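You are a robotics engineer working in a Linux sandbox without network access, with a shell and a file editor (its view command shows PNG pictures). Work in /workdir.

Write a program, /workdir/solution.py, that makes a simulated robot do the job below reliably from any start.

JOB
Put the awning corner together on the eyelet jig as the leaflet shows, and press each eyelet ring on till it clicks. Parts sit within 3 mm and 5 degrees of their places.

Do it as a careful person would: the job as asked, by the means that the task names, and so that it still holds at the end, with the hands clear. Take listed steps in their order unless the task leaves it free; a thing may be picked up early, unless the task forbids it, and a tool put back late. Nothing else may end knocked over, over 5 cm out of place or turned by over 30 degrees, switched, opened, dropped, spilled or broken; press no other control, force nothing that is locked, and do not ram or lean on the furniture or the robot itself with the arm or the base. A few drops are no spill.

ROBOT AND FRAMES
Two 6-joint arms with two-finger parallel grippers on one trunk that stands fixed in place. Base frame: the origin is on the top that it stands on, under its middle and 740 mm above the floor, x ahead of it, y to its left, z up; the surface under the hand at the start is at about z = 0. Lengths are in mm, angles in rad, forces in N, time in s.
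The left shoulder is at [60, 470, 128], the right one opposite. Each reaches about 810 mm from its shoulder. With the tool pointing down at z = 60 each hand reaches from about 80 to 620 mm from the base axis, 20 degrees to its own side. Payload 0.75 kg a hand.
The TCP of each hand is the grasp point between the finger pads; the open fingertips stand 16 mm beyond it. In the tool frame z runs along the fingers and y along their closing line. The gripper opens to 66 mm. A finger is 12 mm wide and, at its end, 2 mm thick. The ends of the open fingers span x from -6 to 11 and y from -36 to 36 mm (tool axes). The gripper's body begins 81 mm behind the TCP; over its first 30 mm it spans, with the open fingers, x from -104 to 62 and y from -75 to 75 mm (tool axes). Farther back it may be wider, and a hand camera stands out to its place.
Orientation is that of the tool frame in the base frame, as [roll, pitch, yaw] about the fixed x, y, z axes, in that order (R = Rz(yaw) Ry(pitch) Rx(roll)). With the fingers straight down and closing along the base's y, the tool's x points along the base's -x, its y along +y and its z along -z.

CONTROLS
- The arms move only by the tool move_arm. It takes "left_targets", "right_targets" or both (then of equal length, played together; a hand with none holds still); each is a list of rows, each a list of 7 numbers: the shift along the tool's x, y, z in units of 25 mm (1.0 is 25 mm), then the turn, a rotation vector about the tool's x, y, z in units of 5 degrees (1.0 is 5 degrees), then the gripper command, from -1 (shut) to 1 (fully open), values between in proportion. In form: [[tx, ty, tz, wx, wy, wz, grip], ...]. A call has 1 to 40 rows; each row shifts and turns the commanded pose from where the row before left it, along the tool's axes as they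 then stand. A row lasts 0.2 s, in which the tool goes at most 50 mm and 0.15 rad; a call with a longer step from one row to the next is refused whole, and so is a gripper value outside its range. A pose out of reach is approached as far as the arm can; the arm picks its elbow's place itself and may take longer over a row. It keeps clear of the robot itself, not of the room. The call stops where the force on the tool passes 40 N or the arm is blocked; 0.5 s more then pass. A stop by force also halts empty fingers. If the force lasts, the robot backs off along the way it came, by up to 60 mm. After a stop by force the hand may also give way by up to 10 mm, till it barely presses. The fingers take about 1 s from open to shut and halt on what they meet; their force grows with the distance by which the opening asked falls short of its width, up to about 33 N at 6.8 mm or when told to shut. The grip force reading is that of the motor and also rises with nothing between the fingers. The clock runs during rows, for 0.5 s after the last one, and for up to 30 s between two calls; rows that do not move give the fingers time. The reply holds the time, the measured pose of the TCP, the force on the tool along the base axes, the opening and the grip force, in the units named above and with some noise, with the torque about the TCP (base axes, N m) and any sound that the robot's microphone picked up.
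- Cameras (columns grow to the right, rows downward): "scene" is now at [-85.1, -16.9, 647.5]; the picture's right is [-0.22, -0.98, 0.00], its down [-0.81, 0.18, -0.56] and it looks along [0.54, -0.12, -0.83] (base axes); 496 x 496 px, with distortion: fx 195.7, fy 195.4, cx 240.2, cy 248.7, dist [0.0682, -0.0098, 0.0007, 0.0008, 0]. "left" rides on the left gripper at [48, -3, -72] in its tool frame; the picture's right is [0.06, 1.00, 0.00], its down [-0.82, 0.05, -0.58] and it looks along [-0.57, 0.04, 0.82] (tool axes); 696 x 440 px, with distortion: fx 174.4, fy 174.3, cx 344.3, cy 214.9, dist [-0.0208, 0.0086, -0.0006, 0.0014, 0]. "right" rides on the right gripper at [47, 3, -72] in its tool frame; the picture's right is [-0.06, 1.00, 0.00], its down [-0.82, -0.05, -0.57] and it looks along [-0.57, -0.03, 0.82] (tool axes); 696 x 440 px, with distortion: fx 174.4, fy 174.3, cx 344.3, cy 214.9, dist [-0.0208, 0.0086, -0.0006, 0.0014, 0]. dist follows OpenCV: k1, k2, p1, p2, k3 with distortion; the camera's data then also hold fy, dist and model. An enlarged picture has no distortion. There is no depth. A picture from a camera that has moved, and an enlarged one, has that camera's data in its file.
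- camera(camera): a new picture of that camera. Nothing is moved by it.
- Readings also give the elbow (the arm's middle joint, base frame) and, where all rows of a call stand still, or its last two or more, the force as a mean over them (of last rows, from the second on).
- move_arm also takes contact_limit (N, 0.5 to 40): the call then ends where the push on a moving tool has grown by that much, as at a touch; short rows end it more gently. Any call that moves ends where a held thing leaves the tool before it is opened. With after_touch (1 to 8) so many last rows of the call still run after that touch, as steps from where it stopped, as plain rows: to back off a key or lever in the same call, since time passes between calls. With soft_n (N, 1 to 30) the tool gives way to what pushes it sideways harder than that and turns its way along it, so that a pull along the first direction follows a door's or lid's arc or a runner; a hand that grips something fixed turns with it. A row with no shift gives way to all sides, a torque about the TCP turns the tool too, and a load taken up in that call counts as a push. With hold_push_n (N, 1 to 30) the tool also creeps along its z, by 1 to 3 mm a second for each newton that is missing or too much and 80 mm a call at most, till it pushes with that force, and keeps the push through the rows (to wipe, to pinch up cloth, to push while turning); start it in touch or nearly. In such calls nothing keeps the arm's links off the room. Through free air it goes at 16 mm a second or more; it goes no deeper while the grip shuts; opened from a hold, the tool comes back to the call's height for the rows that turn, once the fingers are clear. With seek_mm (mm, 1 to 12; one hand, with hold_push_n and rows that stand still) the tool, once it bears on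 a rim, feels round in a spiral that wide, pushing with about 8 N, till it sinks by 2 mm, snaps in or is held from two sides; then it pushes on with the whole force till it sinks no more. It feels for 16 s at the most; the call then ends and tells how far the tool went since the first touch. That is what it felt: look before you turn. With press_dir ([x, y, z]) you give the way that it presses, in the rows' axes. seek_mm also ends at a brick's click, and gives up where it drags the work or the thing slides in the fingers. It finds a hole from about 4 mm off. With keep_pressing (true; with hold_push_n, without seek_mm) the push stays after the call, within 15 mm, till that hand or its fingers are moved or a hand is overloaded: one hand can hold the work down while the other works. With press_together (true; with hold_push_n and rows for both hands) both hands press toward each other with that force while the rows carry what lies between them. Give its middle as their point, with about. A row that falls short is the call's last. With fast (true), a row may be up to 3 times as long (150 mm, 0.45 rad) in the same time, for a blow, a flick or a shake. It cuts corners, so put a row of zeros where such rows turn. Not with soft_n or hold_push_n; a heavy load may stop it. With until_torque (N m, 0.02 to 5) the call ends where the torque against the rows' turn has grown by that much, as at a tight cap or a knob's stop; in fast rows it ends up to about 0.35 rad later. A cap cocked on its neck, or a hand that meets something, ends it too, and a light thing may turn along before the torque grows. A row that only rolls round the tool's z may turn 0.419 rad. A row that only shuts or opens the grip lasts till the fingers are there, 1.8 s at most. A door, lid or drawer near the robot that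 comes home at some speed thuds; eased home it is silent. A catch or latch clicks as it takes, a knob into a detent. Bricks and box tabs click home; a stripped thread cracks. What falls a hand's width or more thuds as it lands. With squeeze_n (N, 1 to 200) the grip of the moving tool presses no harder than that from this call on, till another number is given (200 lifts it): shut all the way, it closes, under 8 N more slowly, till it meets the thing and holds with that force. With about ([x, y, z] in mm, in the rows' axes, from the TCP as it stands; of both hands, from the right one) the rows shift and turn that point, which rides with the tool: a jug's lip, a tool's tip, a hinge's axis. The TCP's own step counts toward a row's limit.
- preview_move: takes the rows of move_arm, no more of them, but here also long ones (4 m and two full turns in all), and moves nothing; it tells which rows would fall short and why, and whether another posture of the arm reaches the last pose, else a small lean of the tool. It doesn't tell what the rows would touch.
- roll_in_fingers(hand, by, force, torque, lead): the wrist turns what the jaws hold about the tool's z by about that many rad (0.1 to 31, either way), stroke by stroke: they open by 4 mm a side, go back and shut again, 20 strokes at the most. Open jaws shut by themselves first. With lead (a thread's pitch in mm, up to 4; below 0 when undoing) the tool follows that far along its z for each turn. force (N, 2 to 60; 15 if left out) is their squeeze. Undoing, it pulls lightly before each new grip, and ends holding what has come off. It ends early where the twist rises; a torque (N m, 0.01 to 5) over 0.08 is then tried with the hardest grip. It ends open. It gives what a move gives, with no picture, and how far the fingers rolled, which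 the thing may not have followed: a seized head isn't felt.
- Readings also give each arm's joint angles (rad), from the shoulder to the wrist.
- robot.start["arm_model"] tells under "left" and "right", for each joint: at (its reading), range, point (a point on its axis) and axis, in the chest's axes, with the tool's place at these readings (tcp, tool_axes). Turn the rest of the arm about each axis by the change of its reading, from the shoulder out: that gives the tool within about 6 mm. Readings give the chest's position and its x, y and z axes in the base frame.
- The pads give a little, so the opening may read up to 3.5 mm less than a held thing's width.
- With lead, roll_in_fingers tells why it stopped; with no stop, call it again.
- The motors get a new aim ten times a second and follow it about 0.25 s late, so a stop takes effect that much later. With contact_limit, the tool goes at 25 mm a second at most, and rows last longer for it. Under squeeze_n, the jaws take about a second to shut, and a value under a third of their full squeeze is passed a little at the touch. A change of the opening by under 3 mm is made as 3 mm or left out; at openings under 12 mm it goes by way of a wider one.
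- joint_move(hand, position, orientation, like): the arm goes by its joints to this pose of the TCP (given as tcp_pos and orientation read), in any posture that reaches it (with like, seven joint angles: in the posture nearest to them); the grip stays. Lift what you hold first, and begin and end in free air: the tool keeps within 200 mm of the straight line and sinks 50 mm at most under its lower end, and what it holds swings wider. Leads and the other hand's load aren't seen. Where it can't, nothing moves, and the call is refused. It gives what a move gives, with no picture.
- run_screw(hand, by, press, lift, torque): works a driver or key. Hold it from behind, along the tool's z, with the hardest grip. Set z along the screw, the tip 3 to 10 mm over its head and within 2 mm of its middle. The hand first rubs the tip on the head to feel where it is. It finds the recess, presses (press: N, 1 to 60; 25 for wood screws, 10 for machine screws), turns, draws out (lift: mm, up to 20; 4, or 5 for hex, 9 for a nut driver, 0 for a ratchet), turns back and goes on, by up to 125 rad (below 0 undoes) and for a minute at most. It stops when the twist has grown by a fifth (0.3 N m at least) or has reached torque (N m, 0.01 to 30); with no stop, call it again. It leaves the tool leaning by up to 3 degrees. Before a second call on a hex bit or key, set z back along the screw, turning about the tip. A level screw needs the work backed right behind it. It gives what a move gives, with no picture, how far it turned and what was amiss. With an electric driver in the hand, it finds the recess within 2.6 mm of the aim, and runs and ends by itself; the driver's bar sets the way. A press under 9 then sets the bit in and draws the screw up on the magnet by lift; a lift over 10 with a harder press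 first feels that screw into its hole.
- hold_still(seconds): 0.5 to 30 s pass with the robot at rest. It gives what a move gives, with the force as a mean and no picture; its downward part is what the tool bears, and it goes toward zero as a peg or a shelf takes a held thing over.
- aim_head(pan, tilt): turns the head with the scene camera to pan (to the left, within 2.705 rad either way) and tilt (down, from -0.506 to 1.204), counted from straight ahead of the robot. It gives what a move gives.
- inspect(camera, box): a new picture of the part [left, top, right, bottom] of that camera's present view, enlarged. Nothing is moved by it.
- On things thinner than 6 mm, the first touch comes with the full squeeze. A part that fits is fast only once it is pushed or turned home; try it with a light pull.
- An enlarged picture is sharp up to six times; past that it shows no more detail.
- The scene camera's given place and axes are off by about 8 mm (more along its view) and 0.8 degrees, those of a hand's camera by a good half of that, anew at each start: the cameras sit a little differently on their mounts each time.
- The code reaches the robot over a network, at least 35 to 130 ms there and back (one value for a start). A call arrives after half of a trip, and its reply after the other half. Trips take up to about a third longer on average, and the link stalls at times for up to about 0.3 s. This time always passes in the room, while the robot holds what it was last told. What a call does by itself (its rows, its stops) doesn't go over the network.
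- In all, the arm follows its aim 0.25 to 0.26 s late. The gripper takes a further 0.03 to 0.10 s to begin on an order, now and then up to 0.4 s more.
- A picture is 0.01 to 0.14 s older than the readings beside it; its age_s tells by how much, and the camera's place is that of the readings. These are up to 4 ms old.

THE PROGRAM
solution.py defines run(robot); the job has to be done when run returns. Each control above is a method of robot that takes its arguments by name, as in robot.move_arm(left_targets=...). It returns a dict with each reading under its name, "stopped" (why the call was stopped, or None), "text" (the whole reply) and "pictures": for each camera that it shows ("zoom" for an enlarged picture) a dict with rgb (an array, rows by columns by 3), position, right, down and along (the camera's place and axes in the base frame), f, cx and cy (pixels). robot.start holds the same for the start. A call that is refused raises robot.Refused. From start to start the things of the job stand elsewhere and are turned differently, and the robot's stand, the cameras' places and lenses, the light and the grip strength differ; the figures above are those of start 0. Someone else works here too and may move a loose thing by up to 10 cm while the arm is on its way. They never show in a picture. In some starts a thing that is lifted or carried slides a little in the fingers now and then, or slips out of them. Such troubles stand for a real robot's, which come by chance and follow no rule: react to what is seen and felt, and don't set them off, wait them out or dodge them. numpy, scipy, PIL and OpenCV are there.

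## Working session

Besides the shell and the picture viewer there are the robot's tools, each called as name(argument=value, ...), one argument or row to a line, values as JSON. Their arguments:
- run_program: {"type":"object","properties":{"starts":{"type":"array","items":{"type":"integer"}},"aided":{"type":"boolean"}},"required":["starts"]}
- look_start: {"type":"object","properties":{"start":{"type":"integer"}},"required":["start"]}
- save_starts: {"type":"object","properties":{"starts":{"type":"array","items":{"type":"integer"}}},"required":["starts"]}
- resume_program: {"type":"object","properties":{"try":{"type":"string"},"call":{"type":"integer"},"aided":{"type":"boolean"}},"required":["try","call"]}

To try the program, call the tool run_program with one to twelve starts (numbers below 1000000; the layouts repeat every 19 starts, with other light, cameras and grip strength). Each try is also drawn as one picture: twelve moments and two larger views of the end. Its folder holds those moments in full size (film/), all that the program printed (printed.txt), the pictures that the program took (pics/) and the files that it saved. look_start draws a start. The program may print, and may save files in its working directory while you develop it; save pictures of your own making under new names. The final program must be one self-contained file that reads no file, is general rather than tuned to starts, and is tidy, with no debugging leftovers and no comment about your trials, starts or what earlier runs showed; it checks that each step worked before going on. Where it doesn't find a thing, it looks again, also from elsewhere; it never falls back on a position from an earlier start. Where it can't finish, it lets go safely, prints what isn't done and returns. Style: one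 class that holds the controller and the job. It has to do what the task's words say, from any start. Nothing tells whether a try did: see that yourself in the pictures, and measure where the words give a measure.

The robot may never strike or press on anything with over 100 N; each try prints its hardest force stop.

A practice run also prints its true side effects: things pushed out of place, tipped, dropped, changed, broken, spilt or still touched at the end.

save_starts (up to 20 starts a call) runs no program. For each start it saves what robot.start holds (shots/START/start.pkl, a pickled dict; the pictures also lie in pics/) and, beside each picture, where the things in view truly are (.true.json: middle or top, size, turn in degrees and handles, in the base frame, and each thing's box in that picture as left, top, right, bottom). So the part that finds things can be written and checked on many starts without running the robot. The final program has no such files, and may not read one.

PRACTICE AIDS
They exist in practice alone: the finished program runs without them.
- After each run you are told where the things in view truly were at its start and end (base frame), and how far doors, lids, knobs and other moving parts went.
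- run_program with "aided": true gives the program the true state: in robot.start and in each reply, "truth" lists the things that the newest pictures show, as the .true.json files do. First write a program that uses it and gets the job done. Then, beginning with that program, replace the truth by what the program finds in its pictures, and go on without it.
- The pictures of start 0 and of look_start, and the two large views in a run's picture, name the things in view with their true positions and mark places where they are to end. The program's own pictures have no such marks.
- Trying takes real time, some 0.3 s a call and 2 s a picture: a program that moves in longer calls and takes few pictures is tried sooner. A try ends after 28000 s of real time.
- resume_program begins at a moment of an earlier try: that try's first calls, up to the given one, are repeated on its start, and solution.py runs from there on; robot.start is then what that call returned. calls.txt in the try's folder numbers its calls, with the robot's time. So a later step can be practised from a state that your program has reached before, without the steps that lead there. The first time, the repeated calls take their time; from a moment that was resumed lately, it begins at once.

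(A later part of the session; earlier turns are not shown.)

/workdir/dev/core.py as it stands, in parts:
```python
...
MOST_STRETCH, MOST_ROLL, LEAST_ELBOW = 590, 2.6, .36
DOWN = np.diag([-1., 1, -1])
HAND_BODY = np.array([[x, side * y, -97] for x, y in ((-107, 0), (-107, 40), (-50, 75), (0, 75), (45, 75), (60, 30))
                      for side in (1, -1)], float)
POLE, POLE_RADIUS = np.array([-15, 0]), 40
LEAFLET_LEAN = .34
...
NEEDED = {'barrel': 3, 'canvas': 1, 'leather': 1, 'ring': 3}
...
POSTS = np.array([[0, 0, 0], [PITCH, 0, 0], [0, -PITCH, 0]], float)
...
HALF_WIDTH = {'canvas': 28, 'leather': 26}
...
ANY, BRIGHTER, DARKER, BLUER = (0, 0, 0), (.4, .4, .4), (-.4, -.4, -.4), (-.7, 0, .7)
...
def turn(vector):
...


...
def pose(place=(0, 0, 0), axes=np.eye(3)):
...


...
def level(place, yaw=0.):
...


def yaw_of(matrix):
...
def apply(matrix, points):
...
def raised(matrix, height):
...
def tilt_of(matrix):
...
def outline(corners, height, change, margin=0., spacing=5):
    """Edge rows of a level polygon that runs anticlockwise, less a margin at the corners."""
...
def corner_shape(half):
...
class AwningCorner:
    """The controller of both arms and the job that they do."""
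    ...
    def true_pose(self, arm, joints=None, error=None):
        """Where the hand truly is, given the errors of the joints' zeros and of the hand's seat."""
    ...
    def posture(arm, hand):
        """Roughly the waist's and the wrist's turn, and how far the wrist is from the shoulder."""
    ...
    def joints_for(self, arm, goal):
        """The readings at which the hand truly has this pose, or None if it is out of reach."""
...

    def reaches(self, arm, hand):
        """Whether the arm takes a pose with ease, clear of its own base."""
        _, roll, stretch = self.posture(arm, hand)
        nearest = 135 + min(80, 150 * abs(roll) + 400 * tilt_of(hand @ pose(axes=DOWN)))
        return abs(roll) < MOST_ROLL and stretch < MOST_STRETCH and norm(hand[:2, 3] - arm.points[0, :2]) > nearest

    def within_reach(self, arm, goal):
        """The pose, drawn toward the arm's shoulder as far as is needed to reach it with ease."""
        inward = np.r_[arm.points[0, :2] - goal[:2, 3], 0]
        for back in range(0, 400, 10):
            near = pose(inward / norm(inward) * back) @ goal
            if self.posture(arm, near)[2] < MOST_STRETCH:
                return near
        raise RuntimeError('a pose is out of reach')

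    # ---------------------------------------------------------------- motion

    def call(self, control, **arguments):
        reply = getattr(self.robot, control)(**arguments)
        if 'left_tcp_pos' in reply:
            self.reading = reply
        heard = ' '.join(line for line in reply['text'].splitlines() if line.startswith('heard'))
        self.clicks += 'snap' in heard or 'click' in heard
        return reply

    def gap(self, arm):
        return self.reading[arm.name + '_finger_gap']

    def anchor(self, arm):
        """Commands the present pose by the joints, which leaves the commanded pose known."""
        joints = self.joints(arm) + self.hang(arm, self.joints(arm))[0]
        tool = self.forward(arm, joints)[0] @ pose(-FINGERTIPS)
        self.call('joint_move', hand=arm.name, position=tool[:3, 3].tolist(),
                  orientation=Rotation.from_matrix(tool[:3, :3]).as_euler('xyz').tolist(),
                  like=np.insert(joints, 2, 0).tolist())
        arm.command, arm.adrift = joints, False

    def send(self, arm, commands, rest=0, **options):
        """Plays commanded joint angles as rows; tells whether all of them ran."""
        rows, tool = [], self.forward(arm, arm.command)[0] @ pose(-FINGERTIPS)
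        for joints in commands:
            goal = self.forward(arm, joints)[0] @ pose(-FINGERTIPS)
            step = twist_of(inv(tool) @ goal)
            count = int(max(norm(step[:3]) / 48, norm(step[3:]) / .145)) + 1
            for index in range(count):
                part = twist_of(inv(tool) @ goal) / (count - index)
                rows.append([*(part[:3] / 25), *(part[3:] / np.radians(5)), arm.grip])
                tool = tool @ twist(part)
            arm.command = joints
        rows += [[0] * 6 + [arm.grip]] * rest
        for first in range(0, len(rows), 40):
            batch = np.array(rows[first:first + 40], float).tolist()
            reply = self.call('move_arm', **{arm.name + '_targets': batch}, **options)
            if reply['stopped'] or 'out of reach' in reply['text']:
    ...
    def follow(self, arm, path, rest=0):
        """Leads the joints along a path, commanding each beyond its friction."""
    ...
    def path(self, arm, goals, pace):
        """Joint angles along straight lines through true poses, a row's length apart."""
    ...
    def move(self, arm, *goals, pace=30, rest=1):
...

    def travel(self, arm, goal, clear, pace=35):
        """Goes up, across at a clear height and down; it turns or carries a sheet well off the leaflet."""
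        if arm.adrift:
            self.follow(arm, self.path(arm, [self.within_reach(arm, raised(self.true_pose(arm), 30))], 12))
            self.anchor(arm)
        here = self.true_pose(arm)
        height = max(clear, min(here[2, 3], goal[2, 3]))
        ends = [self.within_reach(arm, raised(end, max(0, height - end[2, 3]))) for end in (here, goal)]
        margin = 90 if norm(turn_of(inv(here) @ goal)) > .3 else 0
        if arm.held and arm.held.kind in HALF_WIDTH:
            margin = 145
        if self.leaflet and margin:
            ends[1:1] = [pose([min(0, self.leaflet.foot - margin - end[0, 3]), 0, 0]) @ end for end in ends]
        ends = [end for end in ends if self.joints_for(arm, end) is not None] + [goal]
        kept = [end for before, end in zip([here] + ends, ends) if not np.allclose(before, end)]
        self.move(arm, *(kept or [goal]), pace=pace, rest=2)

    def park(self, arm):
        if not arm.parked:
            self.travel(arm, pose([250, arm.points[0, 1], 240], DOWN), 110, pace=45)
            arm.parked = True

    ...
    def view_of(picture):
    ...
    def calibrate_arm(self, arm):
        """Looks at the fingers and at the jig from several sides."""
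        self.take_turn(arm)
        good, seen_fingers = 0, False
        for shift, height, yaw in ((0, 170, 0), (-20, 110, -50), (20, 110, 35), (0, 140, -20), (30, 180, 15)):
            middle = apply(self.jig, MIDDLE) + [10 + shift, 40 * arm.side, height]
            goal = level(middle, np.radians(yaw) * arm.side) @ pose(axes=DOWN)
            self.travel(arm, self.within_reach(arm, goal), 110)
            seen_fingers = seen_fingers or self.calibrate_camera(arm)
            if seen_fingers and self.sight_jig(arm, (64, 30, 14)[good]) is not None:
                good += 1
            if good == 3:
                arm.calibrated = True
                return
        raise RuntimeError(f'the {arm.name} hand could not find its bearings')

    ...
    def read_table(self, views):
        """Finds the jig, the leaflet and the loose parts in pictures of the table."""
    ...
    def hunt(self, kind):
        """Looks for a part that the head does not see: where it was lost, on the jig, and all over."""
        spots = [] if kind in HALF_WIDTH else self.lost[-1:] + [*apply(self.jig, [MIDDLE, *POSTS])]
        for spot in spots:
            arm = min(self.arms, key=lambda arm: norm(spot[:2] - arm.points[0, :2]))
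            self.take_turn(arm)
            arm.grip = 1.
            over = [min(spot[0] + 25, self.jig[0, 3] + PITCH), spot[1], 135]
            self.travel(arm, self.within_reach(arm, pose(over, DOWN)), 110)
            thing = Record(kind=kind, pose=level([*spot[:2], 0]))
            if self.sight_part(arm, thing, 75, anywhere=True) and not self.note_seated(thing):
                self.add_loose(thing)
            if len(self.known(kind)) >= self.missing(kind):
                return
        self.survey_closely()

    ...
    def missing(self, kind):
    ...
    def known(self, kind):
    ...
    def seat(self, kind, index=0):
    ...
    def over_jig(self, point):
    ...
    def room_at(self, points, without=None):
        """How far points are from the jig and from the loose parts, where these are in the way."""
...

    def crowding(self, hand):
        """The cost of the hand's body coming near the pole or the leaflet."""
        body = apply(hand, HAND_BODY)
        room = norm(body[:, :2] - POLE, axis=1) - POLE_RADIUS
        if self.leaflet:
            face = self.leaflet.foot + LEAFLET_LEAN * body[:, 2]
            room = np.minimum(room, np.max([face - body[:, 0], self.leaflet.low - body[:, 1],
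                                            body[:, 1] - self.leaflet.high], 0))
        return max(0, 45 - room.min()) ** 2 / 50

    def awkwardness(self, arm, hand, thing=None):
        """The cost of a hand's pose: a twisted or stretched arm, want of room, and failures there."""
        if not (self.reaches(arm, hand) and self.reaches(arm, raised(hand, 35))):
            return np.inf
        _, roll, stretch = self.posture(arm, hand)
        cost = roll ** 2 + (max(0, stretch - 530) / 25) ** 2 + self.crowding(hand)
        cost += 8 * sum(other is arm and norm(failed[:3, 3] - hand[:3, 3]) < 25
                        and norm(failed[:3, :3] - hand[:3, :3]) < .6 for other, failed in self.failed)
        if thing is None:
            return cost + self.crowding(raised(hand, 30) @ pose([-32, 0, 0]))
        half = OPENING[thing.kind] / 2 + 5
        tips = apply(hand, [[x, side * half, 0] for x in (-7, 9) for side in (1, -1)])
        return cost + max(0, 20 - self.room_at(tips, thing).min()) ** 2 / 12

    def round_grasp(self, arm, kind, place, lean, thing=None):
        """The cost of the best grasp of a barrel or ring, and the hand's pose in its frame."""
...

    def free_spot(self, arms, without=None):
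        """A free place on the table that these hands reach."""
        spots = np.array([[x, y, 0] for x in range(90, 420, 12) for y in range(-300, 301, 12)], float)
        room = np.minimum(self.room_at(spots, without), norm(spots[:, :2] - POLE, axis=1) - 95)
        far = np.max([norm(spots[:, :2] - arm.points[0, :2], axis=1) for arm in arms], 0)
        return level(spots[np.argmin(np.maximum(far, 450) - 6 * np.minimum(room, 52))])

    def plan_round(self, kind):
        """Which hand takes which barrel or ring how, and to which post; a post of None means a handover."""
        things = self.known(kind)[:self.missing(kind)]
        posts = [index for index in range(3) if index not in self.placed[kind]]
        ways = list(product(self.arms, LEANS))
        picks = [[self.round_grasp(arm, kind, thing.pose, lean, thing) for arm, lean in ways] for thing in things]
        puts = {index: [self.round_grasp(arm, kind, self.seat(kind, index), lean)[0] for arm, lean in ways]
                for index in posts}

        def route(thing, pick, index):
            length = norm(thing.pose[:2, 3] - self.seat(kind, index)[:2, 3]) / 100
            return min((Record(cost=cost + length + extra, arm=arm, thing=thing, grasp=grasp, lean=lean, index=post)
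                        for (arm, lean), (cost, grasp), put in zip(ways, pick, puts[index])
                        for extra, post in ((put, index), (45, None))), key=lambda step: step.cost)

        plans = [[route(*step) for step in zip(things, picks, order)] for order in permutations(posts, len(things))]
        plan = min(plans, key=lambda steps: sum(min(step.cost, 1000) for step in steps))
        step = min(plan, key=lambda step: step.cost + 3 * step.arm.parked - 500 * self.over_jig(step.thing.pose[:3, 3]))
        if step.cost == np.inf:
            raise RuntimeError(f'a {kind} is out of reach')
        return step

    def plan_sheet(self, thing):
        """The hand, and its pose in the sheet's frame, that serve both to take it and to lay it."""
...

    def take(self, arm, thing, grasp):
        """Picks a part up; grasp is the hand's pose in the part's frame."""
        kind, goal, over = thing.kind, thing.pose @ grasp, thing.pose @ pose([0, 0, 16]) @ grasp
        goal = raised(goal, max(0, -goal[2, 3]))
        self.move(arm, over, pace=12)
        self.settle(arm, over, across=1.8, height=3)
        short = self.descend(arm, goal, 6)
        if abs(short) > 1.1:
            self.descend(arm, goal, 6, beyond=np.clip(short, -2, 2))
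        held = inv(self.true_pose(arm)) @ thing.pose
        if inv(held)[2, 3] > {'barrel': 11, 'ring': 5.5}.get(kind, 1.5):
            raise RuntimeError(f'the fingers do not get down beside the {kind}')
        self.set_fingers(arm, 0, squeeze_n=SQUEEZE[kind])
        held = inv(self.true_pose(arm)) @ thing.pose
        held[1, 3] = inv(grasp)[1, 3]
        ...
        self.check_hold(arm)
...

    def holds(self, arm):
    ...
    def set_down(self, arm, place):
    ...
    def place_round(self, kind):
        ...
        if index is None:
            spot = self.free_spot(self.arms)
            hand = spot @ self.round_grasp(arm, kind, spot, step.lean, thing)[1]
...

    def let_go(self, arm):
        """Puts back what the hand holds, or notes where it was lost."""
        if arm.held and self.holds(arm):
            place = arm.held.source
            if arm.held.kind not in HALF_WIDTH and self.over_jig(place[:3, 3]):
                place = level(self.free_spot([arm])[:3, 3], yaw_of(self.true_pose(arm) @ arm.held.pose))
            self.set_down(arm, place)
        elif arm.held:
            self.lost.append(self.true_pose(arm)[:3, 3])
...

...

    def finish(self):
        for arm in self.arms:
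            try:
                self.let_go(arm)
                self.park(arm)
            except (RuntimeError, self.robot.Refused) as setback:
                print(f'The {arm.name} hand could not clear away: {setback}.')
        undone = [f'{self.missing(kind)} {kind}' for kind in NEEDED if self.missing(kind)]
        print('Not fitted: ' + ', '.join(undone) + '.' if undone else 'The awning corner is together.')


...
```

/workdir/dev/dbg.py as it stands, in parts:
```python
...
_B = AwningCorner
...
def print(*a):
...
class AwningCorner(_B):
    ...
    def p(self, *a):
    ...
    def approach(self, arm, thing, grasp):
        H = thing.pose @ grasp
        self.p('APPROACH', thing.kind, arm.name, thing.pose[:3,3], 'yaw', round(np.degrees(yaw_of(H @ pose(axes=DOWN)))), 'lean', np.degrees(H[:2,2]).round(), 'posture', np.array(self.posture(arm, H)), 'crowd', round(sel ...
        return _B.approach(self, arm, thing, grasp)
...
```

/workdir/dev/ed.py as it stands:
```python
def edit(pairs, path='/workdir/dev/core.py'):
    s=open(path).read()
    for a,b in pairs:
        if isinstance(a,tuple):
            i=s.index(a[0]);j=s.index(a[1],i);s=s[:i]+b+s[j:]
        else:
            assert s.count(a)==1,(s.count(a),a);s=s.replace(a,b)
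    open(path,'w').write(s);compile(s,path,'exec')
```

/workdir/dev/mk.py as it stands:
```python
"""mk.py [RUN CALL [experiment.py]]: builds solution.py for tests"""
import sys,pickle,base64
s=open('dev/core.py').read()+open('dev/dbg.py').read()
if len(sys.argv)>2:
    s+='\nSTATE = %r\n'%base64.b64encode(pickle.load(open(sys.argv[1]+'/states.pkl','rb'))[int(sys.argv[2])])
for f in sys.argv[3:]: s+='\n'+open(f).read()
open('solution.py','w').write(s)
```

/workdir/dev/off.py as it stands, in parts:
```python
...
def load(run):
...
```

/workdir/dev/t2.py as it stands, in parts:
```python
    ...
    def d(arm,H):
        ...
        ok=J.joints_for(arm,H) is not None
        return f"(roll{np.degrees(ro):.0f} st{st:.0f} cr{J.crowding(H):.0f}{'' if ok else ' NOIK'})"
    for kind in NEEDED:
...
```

View /workdir/runs/020_start52/film/11_131s.png

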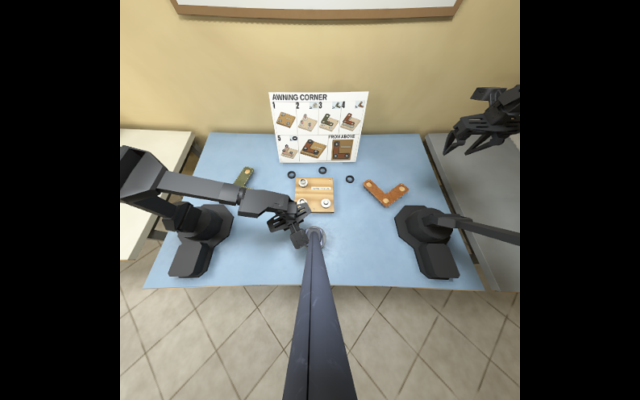

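View /workdir/runs/020_start39/pics/240_zoom.png

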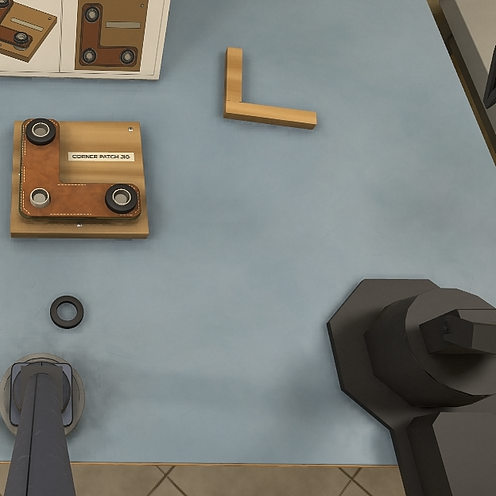

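```bash
cd /workdir; cp dev/core.py dev/core_v3.py; cat > /tmp/e.py <<'EOF'
import sys; sys.path.insert(0,'/workdir/dev')
from ed import edit
edit([
(("    def reaches(self, arm, hand):", "    def within_reach("), '''    def off_base(self, arm, hand):
        """How much farther from the arm's base the hand is than it has to be."""
        askew = 150 * abs(self.posture(arm, hand)[1]) + 400 * tilt_of(hand @ pose(axes=DOWN))
        return norm(hand[:2, 3] - arm.points[0, :2]) - 135 - min(80, askew)

    def reaches(self, arm, hand):
        """Whether the arm takes a pose with ease."""
        _, roll, stretch = self.posture(arm, hand)
        return abs(roll) < MOST_ROLL and stretch < MOST_STRETCH and self.off_base(arm, hand) > 0

'''),
("""        raise RuntimeError('a pose is out of reach')

    # ---------------------------------------------------------------- motion
""", """        raise RuntimeError('a pose is out of reach')

    # ---------------------------------------------------------------- room to move

    def crowding(self, arm, hand):
        \"\"\"The cost of the hand, or a sheet in it, coming near the pole, the arm's base or the leaflet.\"\"\"
        body = apply(hand, HAND_BODY)
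        if arm.held and arm.held.kind in HALF_WIDTH:
            edge = outline(corner_shape(HALF_WIDTH[arm.held.kind] + 5), 0, ANY, spacing=20)[:, :3]
            body = np.vstack([body, apply(hand @ arm.held.pose, edge)])
        room = norm(body[:, :2] - POLE, axis=1) - POLE_RADIUS
        if self.leaflet:
            face = self.leaflet.foot + LEAFLET_LEAN * body[:, 2]
            room = np.minimum(room, np.max([face - body[:, 0], self.leaflet.low - body[:, 1],
                                            body[:, 1] - self.leaflet.high], 0))
        return max(0, 45 - room.min(), -2 * self.off_base(arm, hand)) ** 2 / 50

    def roomy(self, arm, goal):
        \"\"\"The pose within reach, shifted sideways if the hand has no room there.\"\"\"
        shifts = sorted(product(range(-90, 91, 30), repeat=2), key=norm)
        hands = [self.within_reach(arm, pose([*shift, 0]) @ goal) for shift in shifts]
        return min(hands, key=lambda hand: max(30, self.crowding(arm, hand)))

    def sweep(self, arm, start, end):
        \"\"\"Roughly the poses that the hand passes between two others.\"\"\"
        swing = sum(self.posture(arm, end)[:2]) - sum(self.posture(arm, start)[:2])
        count = int(max(norm(end[:3, 3] - start[:3, 3]) / 40, abs(swing) / .3)) + 2
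        return [(1 - share) * pose(start[:3, 3], turn([0, 0, share * swing]) @ start[:3, :3])
                + share * pose(end[:3, 3], turn([0, 0, (share - 1) * swing]) @ end[:3, :3])
                for share in np.linspace(0, 1, count)]

    def route(self, arm, start, end):
        \"\"\"The way between two poses: straight, or by a place where the hand has room to turn.\"\"\"
        def crowding_along(way):
            return [self.crowding(arm, hand) for leg in zip(way, way[1:]) for hand in self.sweep(arm, *leg)]

        def cost(way):
            crowding, places = crowding_along(way), np.array(way)[:, :3, 3]
            return max(crowding) + np.mean(crowding) + norm(np.diff(places, axis=0), axis=1).sum() / 100

        ways, straight = [[start, end]], crowding_along([start, end])
        if max(straight) < max(straight[0], straight[-1]) + 2:
            return ways[0]
        for share, x, y in product((0, .5, 1), (-120, -60, 0, 60, 120), (-80, 0, 80)):
            place = (1 - share) * start[:3, 3] + share * end[:3, 3] + [x, y, 0]
            turning = [pose(place, hand[:3, :3]) for hand in (start, end)]
            if all(self.reaches(arm, hand) for hand in turning):
                ways.append([start, *turning, end])
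        return min(ways, key=cost)

    # ---------------------------------------------------------------- motion
"""),
(("    def travel(self, arm, goal, clear, pace=35):", "    def park("), '''    def travel(self, arm, goal, clear, pace=35):
        """Goes up, across at a clear height and down."""
        if arm.adrift:
            self.follow(arm, self.path(arm, [self.roomy(arm, raised(self.true_pose(arm), 30))], 20))
            self.anchor(arm)
        here = self.true_pose(arm)
        height = max(clear, min(here[2, 3], goal[2, 3]))
        ends = [self.within_reach(arm, raised(end, max(0, height - end[2, 3]))) for end in (here, goal)]
        way = [hand for hand in self.route(arm, *ends) if self.joints_for(arm, hand) is not None] + [goal]
        way = [hand for before, hand in zip([here] + way, way) if not np.allclose(before, hand)]
        self.move(arm, *(way or [goal]), pace=pace, rest=2)

'''),
(("    def crowding(self, hand):", "    def awkwardness("), ""),
("** 2 + self.crowding(hand)", "** 2 + self.crowding(arm, hand)"),
("self.crowding(raised(hand, 30) @ pose([-32, 0, 0]))", "self.crowding(arm, raised(hand, 30) @ pose([-32, 0, 0]))"),
("self.travel(arm, self.within_reach(arm, pose(over, DOWN)), 110)", "self.travel(arm, self.roomy(arm, pose(over, DOWN)), 110)"),
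("self.travel(arm, self.within_reach(arm, goal), 110)", "self.travel(arm, self.roomy(arm, goal), 110)"),
])
edit([("round(self.crowding(H),1)", "round(self.crowding(arm, H),1)"),
("    def take(self, arm", """    def route(self, arm, a, b):
        t = _time.process_time(); w = _B.route(self, arm, a, b)
        c = lambda w: max(self.crowding(arm, h) for leg in zip(w, w[1:]) for h in self.sweep(arm, *leg))
        if len(w) > 2 or c(w) > 10: self.p('  ROUTE', [h[:3,3].round().tolist() for h in w], 'straight', round(c([a,b]),1), 'now', round(c(w),1), 'ends', round(self.crowding(arm,a),1), round(self.crowding(arm,b),1), 'cpu', round(_time.process_time()-t,2))
        return w
    def take(self, arm""")], '/workdir/dev/dbg.py')
edit([("J.crowding(H)","J.crowding(arm,H)")], '/workdir/dev/t2.py')
EOF
python3 /tmp/e.py && python3 dev/t2.py 14 6 && cat dev/t1.py | head -40
```

```text
== 6 [235. -46.] 492.0 [('c', 314, 313), ('l', 405, -371), ('r', 216, -393), ('r', 323, -268), ('r', 440, -169), ('b', 89, 200), ('b', 335, 52), ('b', 428, 18)]
   barrel left [ 89. 200.] -> 0 lean 0 cost 4 (roll1 st290 cr0) (roll0 st562 cr0)
   barrel left [428.  18.] -> 1 lean 20 cost 10 (roll0 st519 cr2) (roll0 st531 cr0)
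   barrel right [335.  52.] -> 2 lean 10 cost 8 (roll-0 st564 cr0) (roll-0 st347 cr0)
   canvas left grip [41.  0.] lean 0.0 flip 0 (roll42 st344 cr0) (roll67 st573 cr0)
   leather right grip [41.  0.] lean 16.0 flip 0 (roll-33 st357 cr0) (roll-69 st466 cr0)
   ring right [ 216. -393.] -> 2 lean 0 cost 2 (roll-0 st199 cr0) (roll-0 st384 cr0)
   ring right [ 323. -268.] -> 0 lean 0 cost 2 (roll-0 st346 cr0) (roll-0 st479 cr0)
   ring right [ 440. -169.] -> 1 lean 20 cost 15 (roll-42 st437 cr6) (roll-0 st455 cr0)
   time 0.6
== 14 [168.  52.] 424.0 [('c', 247, 381), ('l', 184, -343), ('r', 313, -190), ('r', 370, -50), ('r', 341, 117), ('b', 9, 149), ('b', 144, 137), ('b', 263, 125)]
   barrel left [144. 137.] -> 0 lean 0 cost 1 (roll0 st359 cr0) (roll0 st451 cr0)
   barrel left [263. 125.] -> 1 lean 0 cost 1 (roll-23 st414 cr0) (roll0 st490 cr0)
   barrel left [  9. 149.] -> 2 lean 0 cost 7 (roll-83 st338 cr1) (roll0 st555 cr0)
   canvas left grip [41.  0.] lean 0.0 flip 0 (roll5 st269 cr0) (roll70 st459 cr0)
   leather right grip [41.  0.] lean 0.0 flip 0 (roll-8 st241 cr0) (roll-74 st557 cr0)
   ring left [341. 117.] -> 1 lean 0 cost 3 (roll-35 st463 cr1) (roll0 st491 cr0)
   ring right [ 313. -190.] -> 2 lean 0 cost 2 (roll12 st391 cr0) (roll-0 st448 cr0)
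   ring right [370. -50.] -> 0 lean 0 cost 15 (roll119 st528 cr8) (roll-0 st552 cr0)
   time 0.7
import sys,glob,json,pickle,time;sys.path.insert(0,'dev')
from core import *;from sheet import sheet
np.set_printoptions(precision=2,suppress=True,linewidth=200)
runs=sorted(glob.glob('runs/01[01]_start*'),key=lambda r:int(r.split('start')[1])%19)
ims=[]
for k,r in enumerate(runs):
    L=pickle.load(open(r+'/log.pkl','rb'));J=AwningCorner(Record(start=L[0][2]))
    V=[J.view_of(x[2]['pictures']['zoom']) for x in L if x[0]=='inspect' and x[1]['camera']=='scene']
    t=time.time();th=J.read_table(V);t=time.time()-t
    T=json.load(open(glob.glob(f'shots/{k}/pics/*scene*.true.json')[0]))['things']
    s=''
    for x in th:
        c=apply(x.pose,[55,-55,0]) if x.kind in HALF_WIDTH else x.pose[:3,3]
        d=min([(np.round(c[:2]-q['centre'][:2]) ,q['yaw']) for q in T if x.kind in q['name']]+[(np.array([999,999]),0)],key=lambda a:norm(a[0]))
        s+=f" {x.kind[0]}{x.score:.2f}({d[0][0]:.0f},{d[0][1]:.0f}"+(f",{np.degrees(yaw_of(x.pose))-90-d[1]:.0f})" if x.kind in HALF_WIDTH else ')')
    lf=[q['centre'] for q in T if q['name']=='leaflet']
    print(k,J.jig[:2,3].round(),round(np.degrees(yaw_of(J.jig))),J.leaflet and np.array([J.leaflet.foot,J.leaflet.low,J.leaflet.high])-(np.array([lf[0][0]-96,lf[0][1]-210,lf[0][1]+210]) if lf else 0),s)
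    ly=J.colour_map(V);col={'table':(200,150,100),'shade':(130,90,60),'canvas':(0,120,0),'leather':(0,60,200),'wood':(80,190,240),'dark':(20,20,20),'white':(255,255,255)}
    ims.append(np.uint8(sum(ly[n][...,None]*c for n,c in col.items()))[::-1,::-1].copy())
print(t)
sheet(ims,4,'dev/a.png',500,list(range(19)))
```

```bash
cd /workdir; cat > dev/t7.py <<'EOF'
import sys,glob,json,pickle,time,copy;sys.path.insert(0,'dev')
from core import *
np.set_printoptions(precision=0,suppress=True,linewidth=200)
runs=sorted(glob.glob('runs/01[01]_start*'),key=lambda r:int(r.split('start')[1])%19)
rng=np.random.default_rng(0)
for k,r in enumerate(runs):
    if len(sys.argv)>1 and str(k) not in sys.argv[1:]: continue
    L=pickle.load(open(r+'/log.pkl','rb'));J=AwningCorner(Record(start=L[0][2]))
    V=[J.view_of(x[2]['pictures']['zoom']) for x in L if x[0]=='inspect' and x[1]['camera']=='scene']
    J.loose=J.read_table(V);out=[];t0=time.time()
    at={a.name:pose([250,a.points[0,1],240],DOWN) for a in J.arms}
    def go(arm,goal,clear,tag):
        for o in J.arms:
            if o is not arm and not o.parked:
                o.parked=True; go0(o,pose([250,o.points[0,1],240],DOWN),110,'park')
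        arm.parked=False; go0(arm,goal,clear,tag)
    def go0(arm,goal,clear,tag):
        here=at[arm.name];h=max(clear,min(here[2,3],goal[2,3]))
        ends=[J.within_reach(arm,raised(e,max(0,h-e[2,3]))) for e in (here,goal)]
        w=J.route(arm,*ends);c=lambda w:max(J.crowding(arm,x) for leg in zip(w,w[1:]) for x in J.sweep(arm,*leg))
        if len(w)>2 or c(w)>8: out.append(f"{tag}:{c(ends):.0f}>{c(w):.0f}(e{max(J.crowding(arm,e) for e in ends):.0f}){'V' if len(w)>2 else ''}{'' if all(J.joints_for(arm,x) is not None for x in w) else 'NOIK'}")
        at[arm.name]=goal
    for kind in NEEDED:
        n=0
        while J.missing(kind) and n<8:
            n+=1
            if kind in HALF_WIDTH:
                th=J.known(kind)[0];arm,g=J.plan_sheet(th)
                go(arm,raised(J.seat(kind)@g,34),85,'look'+kind[0]);go(arm,raised(th.pose@g,70),85,'to'+kind[0]);at[arm.name]=raised(th.pose@g,20)
                arm.held=Record(kind=kind,pose=inv(g));go(arm,raised(J.seat(kind)@g,30),56,'carry'+kind[0]);arm.held=None
                J.loose=[t for t in J.loose if t is not th];J.placed[kind].add(0)
            else:
                s=J.plan_round(kind);H=s.thing.pose@s.grasp
                J.loose=[t for t in J.loose if t is not s.thing]
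                if s.index is None:
                    spot=J.free_spot(J.arms);J.loose.insert(0,Record(kind=kind,pose=spot));P=spot@J.round_grasp(s.arm,kind,spot,s.lean,s.thing)[1]
                else:
                    J.placed[kind].add(s.index);seat=J.seat(kind,s.index);P=seat@J.round_grasp(s.arm,kind,seat,s.lean)[1]
                go(s.arm,raised(H,70),85,'to'+kind[0]);at[s.arm.name]=raised(H,20);go(s.arm,raised(P,30)@pose([-32,0,0]),66,'carry'+kind[0])
    print(k,' '.join(out),'t',round(time.time()-t0,1))
EOF
python3 dev/t7.py
```

```text
0  t 0.6
1 park:5>0(e0)V tol:14>1(e1)V carryl:30>1(e1)V tor:19>1(e1)V t 1.0
2 tor:110>20(e20)V carryr:69>20(e20)V t 0.8
3 carryl:11>11(e11) t 0.7
4  t 0.7
5 tob:45>0(e0)V t 0.7
6 lookl:6>0(e0)V carryl:40>1(e1)V tor:3>0(e0)V t 1.0
7 tob:17>17(e17) carryb:17>17(e17) t 0.7
8 tob:15>0(e0)V carryl:3>0(e0)V t 1.0
9 tob:53>21(e21)V carryb:21>21(e21) t 0.8
10  t 0.6
11 tob:4>0(e0)V carryr:5>1(e1)V t 0.8
12 park:21>0(e0)V t 0.6
13 tob:3>0(e0)V t 0.7
14 tob:45>1(e1)V carryb:142>1(e1)V t 0.8
15 carryl:19>19(e19) t 0.7
16 park:24>0(e0)V tor:7>0(e0)V carryr:23>0(e0)V t 0.8
17 tob:87>12(e12)V carryb:12>12(e12) t 0.7
18 tob:8>8(e8) carryb:8>8(e8) t 0.7
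```

```bash
cd /workdir; cat > /tmp/e.py <<'EOF'
import sys; sys.path.insert(0,'/workdir/dev')
from ed import edit
edit([
(("    def free_spot(self, arms, without=None):", "    def plan_round("), '''    def free_spot(self, arms, kind, yaw=0.):
        """A free place for a part on the table, which these hands reach."""
        spots = np.array([[x, y, 0] for x in range(90, 420, 12) for y in range(-300, 301, 12)], float)
        points = spots + apply(level((0, 0, 0), yaw), POSTS if kind in HALF_WIDTH else POSTS[:1])[:, None]
        room = np.minimum(self.room_at(points), norm(points[..., :2] - POLE, axis=-1) - 95).min(0)
        far = np.max([norm(spots[:, :2] - arm.points[0, :2], axis=1) for arm in arms], 0)
        return level(spots[np.argmin(np.maximum(far, 450) - 6 * np.minimum(room, 52))], yaw)

'''),
("spot = self.free_spot(self.arms)", "spot = self.free_spot(self.arms, kind)"),
(("    def let_go(self, arm):", "        elif arm.held:"), '''    def let_go(self, arm):
        """Puts back what the hand holds, failing that on a free place; or notes where it was lost."""
        if arm.held and self.holds(arm):
            kind, place, arm.held.source = arm.held.kind, arm.held.source, None
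            if place is None or kind not in HALF_WIDTH and self.over_jig(place[:3, 3]):
                place = self.free_spot([arm], kind, yaw_of(self.true_pose(arm) @ arm.held.pose))
            self.set_down(arm, place)
'''),
(("    def finish(self):", "        undone = "), '''    def finish(self):
        for arm in self.arms * 3:
            try:
                self.let_go(arm)
                self.park(arm)
            except (RuntimeError, self.robot.Refused) as setback:
                print(f'Setback in clearing away: {setback}.')
'''),
])
edit([("J.free_spot(J.arms)","J.free_spot(J.arms,kind)")], '/workdir/dev/t2.py')
edit([("J.free_spot(J.arms)","J.free_spot(J.arms,kind)")], '/workdir/dev/t7.py')
EOF
python3 /tmp/e.py && python3 dev/mk.py; grep -n -B12 -A12 "left the tool" runs/020_start39/trace.txt runs/020_start55/trace.txt | cut -c1-230 | grep -v "press "
```

```text
runs/020_start39/trace.txt-133-[181 t292.8]    TEXT move_arm ['heard: snap'] send
runs/020_start39/trace.txt-137-[187 t299.6]  fit46 sight_part:ring share 0.57 n 57 at [372.54   2.11  39.06] tilt [-0.32 -1.25] yaw 18.05 d [-0.1   0.28 -0.22]
runs/020_start39/trace.txt-138-[187 t299.6]  fit47 sight_part:ring share 0.95 n 57 at [372.73   2.27  38.31] tilt [-2.73 -2.38] yaw 18.01 d [ 0.09  0.43 -0.97]
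runs/020_start39/trace.txt-139-[187 t299.6] CHECKPOINT 187
runs/020_start39/trace.txt-140-[187 t299.6] APPROACH ring left [115.63 -36.26   0.  ] yaw -11 lean [0. 0.] posture [ -1.46   1.26 518.04] crowd 1.0
runs/020_start39/trace.txt-141-[190 t307.8]  fit48 sight_part:ring share 0.95 n 95 at [113.87 -33.46  -2.91] tilt [ 0.39 -0.63] yaw 0.0 d [-1.76  2.8  -2.91]
runs/020_start39/trace.txt-142-[192 t309.4]  fit49 sight_part:ring share 0.94 n 94 at [114.08 -33.39  -2.46] tilt [-0.14 -0.22] yaw 0.0 d [0.2  0.07 0.45]
runs/020_start39/trace.txt-143-[193 t310.9]   settle 0 from [ 0.95 -0.18 -0.46] to [ 0.95 -0.18 -0.46] [ 0.01 -0.01  0.04] bias [ 3.  3. -8.  1.  6.  4.]
runs/020_start39/trace.txt-144-[197 t316.8]   took left at [113.15 -31.78  19.59] tilt [0.06 0.03] F [-0.5, -1.1, -2.0] gap 42.4 32.8 tips in part [-0.83  0.16  0.76]
runs/020_start39/trace.txt:145:[198 t318.7]    TEXT move_arm ['stopped in row 5 (left hand): the held thing left the tool; the commanded pose is now the measured one'] send
runs/020_start39/trace.txt-146-[198 t318.7] PRINT Setback: the left arm was stopped.
runs/020_start39/trace.txt-147-[206 t328.3] SURVEY [262.01   2.27] [504, -194, 232] [('ring', [116.0, -36.0, 0.0]), ('ring', [5.0, -323.0, 0.0])]
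runs/020_start39/trace.txt-148-[206 t328.3] CHECKPOINT 206
runs/020_start39/trace.txt-149-[206 t328.3] APPROACH ring left [115.63 -36.26   0.  ] yaw -11 lean [0. 0.] posture [ -1.46   1.26 518.04] crowd 1.0
runs/020_start39/trace.txt-150-[208 t333.6]  fit50 sight_part:ring share 0.95 n 95 at [114.13 -32.35  -2.86] tilt [ 0.46 -0.67] yaw 0.0 d [-1.49  3.91 -2.86]
runs/020_start39/trace.txt-151-[210 t335.4]  fit51 sight_part:ring share 0.91 n 91 at [114.47 -32.2   -2.61] tilt [-0.15 -0.14] yaw 0.0 d [0.34 0.15 0.25]
runs/020_start39/trace.txt-152-[211 t336.5]   settle 0 from [ 0.24 -0.2   1.42] to [ 0.24 -0.2   1.42] [-0.2  -0.14 -0.19] bias [-0.  2. -6. -0.  4. -1.]
runs/020_start39/trace.txt-153-[216 t343.6]   took left at [114.56 -33.88  23.04] tilt [ 0.15 -0.34] F [0.3, -0.4, -2.3] gap 41.6 33.2 tips in part [ 0.28 -0.05  4.35]
runs/020_start39/trace.txt-154-[218 t348.0]  fit52 sight_held:ring share 0.91 n 78 at [255.01 -29.51  66.3 ] tilt [0.64 1.98] yaw -91.08 d [-0.05 -0.54 -1.53]
runs/020_start39/trace.txt-155-[218 t348.0]   held [-0.05 -0.07  5.89] change [ 0.54 -0.05 -1.53] [-0.65 -2.04  0.  ]
runs/020_start39/trace.txt-156-[218 t348.0]  fit53 sight_post share 1.00 n 64 at [262.19   1.67  40.74] tilt [-0.   -0.01] yaw -0.76 d [ 0.18 -0.6  -0.46]
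runs/020_start39/trace.txt-157-[220 t351.4]   settle 1 from [-1.33 -1.01  2.36] to [-0.45  0.44 -0.85] [-0.22  0.12 -0.04] bias [ 1. -1. -3.  0.  1. -1.]
--
runs/020_start55/trace.txt-64-[85 t136.3]   above seat 1.1
runs/020_start55/trace.txt-65-[89 t139.9]  fit23 sight_part:barrel share 0.92 n 92 at [ 211.74 -158.27   30.42] tilt [-0.18 -0.39] yaw 96.63 d [-0.57 -0.76  0.4 ]
runs/020_start55/trace.txt-66-[89 t139.9] CHECKPOINT 89
runs/020_start55/trace.txt-67-[92 t147.7]  fit24 sight_jig share 0.81 n 229 at [213.66 -47.36   0.45] tilt [0.17 0.05] yaw -0.84 d [-0.37  0.37 -0.75]
runs/020_start55/trace.txt-68-[92 t147.7]   learn res [-0.25  0.09  0.33] [-0.03  0.14 -0.15] dq [ 0.   0.4 -0.8  1.6 -1.6 -1.7] jig [214.85 -47.8 ]
runs/020_start55/trace.txt-69-[92 t147.7] APPROACH canvas left [353.76 293.79  14.  ] yaw 0 lean [0. 0.] posture [ -0.48   0.48 393.09] crowd 0.0
runs/020_start55/trace.txt-70-[94 t151.5]  fit25 sight_part:canvas share 0.81 n 133 at [353.91 286.25  12.47] tilt [ 0.69 -0.04] yaw 1.59 d [ 0.16 -7.53 -1.53]
runs/020_start55/trace.txt-71-[96 t153.7]  fit26 sight_part:canvas share 0.77 n 110 at [354.02 286.35  12.53] tilt [0.17 0.11] yaw 1.51 d [0.11 0.09 0.06]
runs/020_start55/trace.txt-72-[97 t155.0]   settle 0 from [0.64 0.57 1.64] to [0.64 0.57 1.64] [ 0.01 -0.17  0.  ] bias [-2. -1. -1.  1.  4. -2.]
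runs/020_start55/trace.txt-73-[101 t160.2]   took left at [394.24 289.06  27.12] tilt [-0.28  0.03] F [-0.9, -0.7, -2.2] gap 55.4 17.6 tips in part [41.11 -0.04 -5.24]
runs/020_start55/trace.txt:74:[102 t162.4]    TEXT move_arm ['stopped in row 8 (left hand): the held thing left the tool; the commanded pose is now the measured one'] send
runs/020_start55/trace.txt-75-[102 t162.4] PRINT Setback: the left arm was stopped.
runs/020_start55/trace.txt-76-[110 t170.4] SURVEY [214.85 -47.8 ] [472, -348, 94] [('canvas', [279.0, 290.0, 14.0]), ('leather', [227.0, -426.0, 14.0]), ('ring', [372.0, -278.0, 0.0]), ('ring', [142.0, -302.0, 0.0]), ('ring', [404
runs/020_start55/trace.txt-77-[110 t170.4] CHECKPOINT 110
runs/020_start55/trace.txt-78-[112 t175.8]  fit27 sight_jig share 0.86 n 249 at [214.76 -47.81   0.4 ] tilt [0.11 0.27] yaw -1.13 d [-0.09 -0.    0.4 ]
runs/020_start55/trace.txt-79-[112 t175.8]   learn res [0.02 0.   0.37] [-0.16  0.04 -0.29] dq [-0.   0.3 -0.6  1.5 -1.7 -1.8] jig [215.42 -47.22]
runs/020_start55/trace.txt-80-[112 t175.8] APPROACH canvas left [278.62 289.83  14.  ] yaw -86 lean [ 1. -8.] posture [ -0.72  -0.78 308.12] crowd 0.0
runs/020_start55/trace.txt-81-[114 t179.6]  fit28 sight_part:canvas share 0.97 n 159 at [294.34 290.86   4.97] tilt [-10.31  -1.58] yaw 1.13 d [15.72  1.03 -9.03]
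runs/020_start55/trace.txt-82-[114 t179.6] CHECKPOINT 114
runs/020_start55/trace.txt-83-[116 t184.9]  fit29 sight_jig share 0.81 n 236 at [215.37 -47.25   0.23] tilt [0.05 0.2 ] yaw -1.23 d [-0.05 -0.04  0.23]
runs/020_start55/trace.txt-84-[116 t184.9]   learn res [-0.01 -0.02  0.21] [-0.15  0.03 -0.26] dq [-0.1  0.3 -0.4  1.5 -1.8 -1.8] jig [215.67 -46.9 ]
runs/020_start55/trace.txt-85-[116 t184.9] APPROACH canvas left [294.34 290.86   4.97] yaw -90 lean [10. -6.] posture [ -0.79  -0.78 291.8 ] crowd 0.0
runs/020_start55/trace.txt-86-[118 t188.7]  fit30 sight_part:canvas share 0.99 n 164 at [294.33 291.07   3.84] tilt [-10.79  -0.51] yaw 1.09 d [-0.    0.21 -1.14]
```

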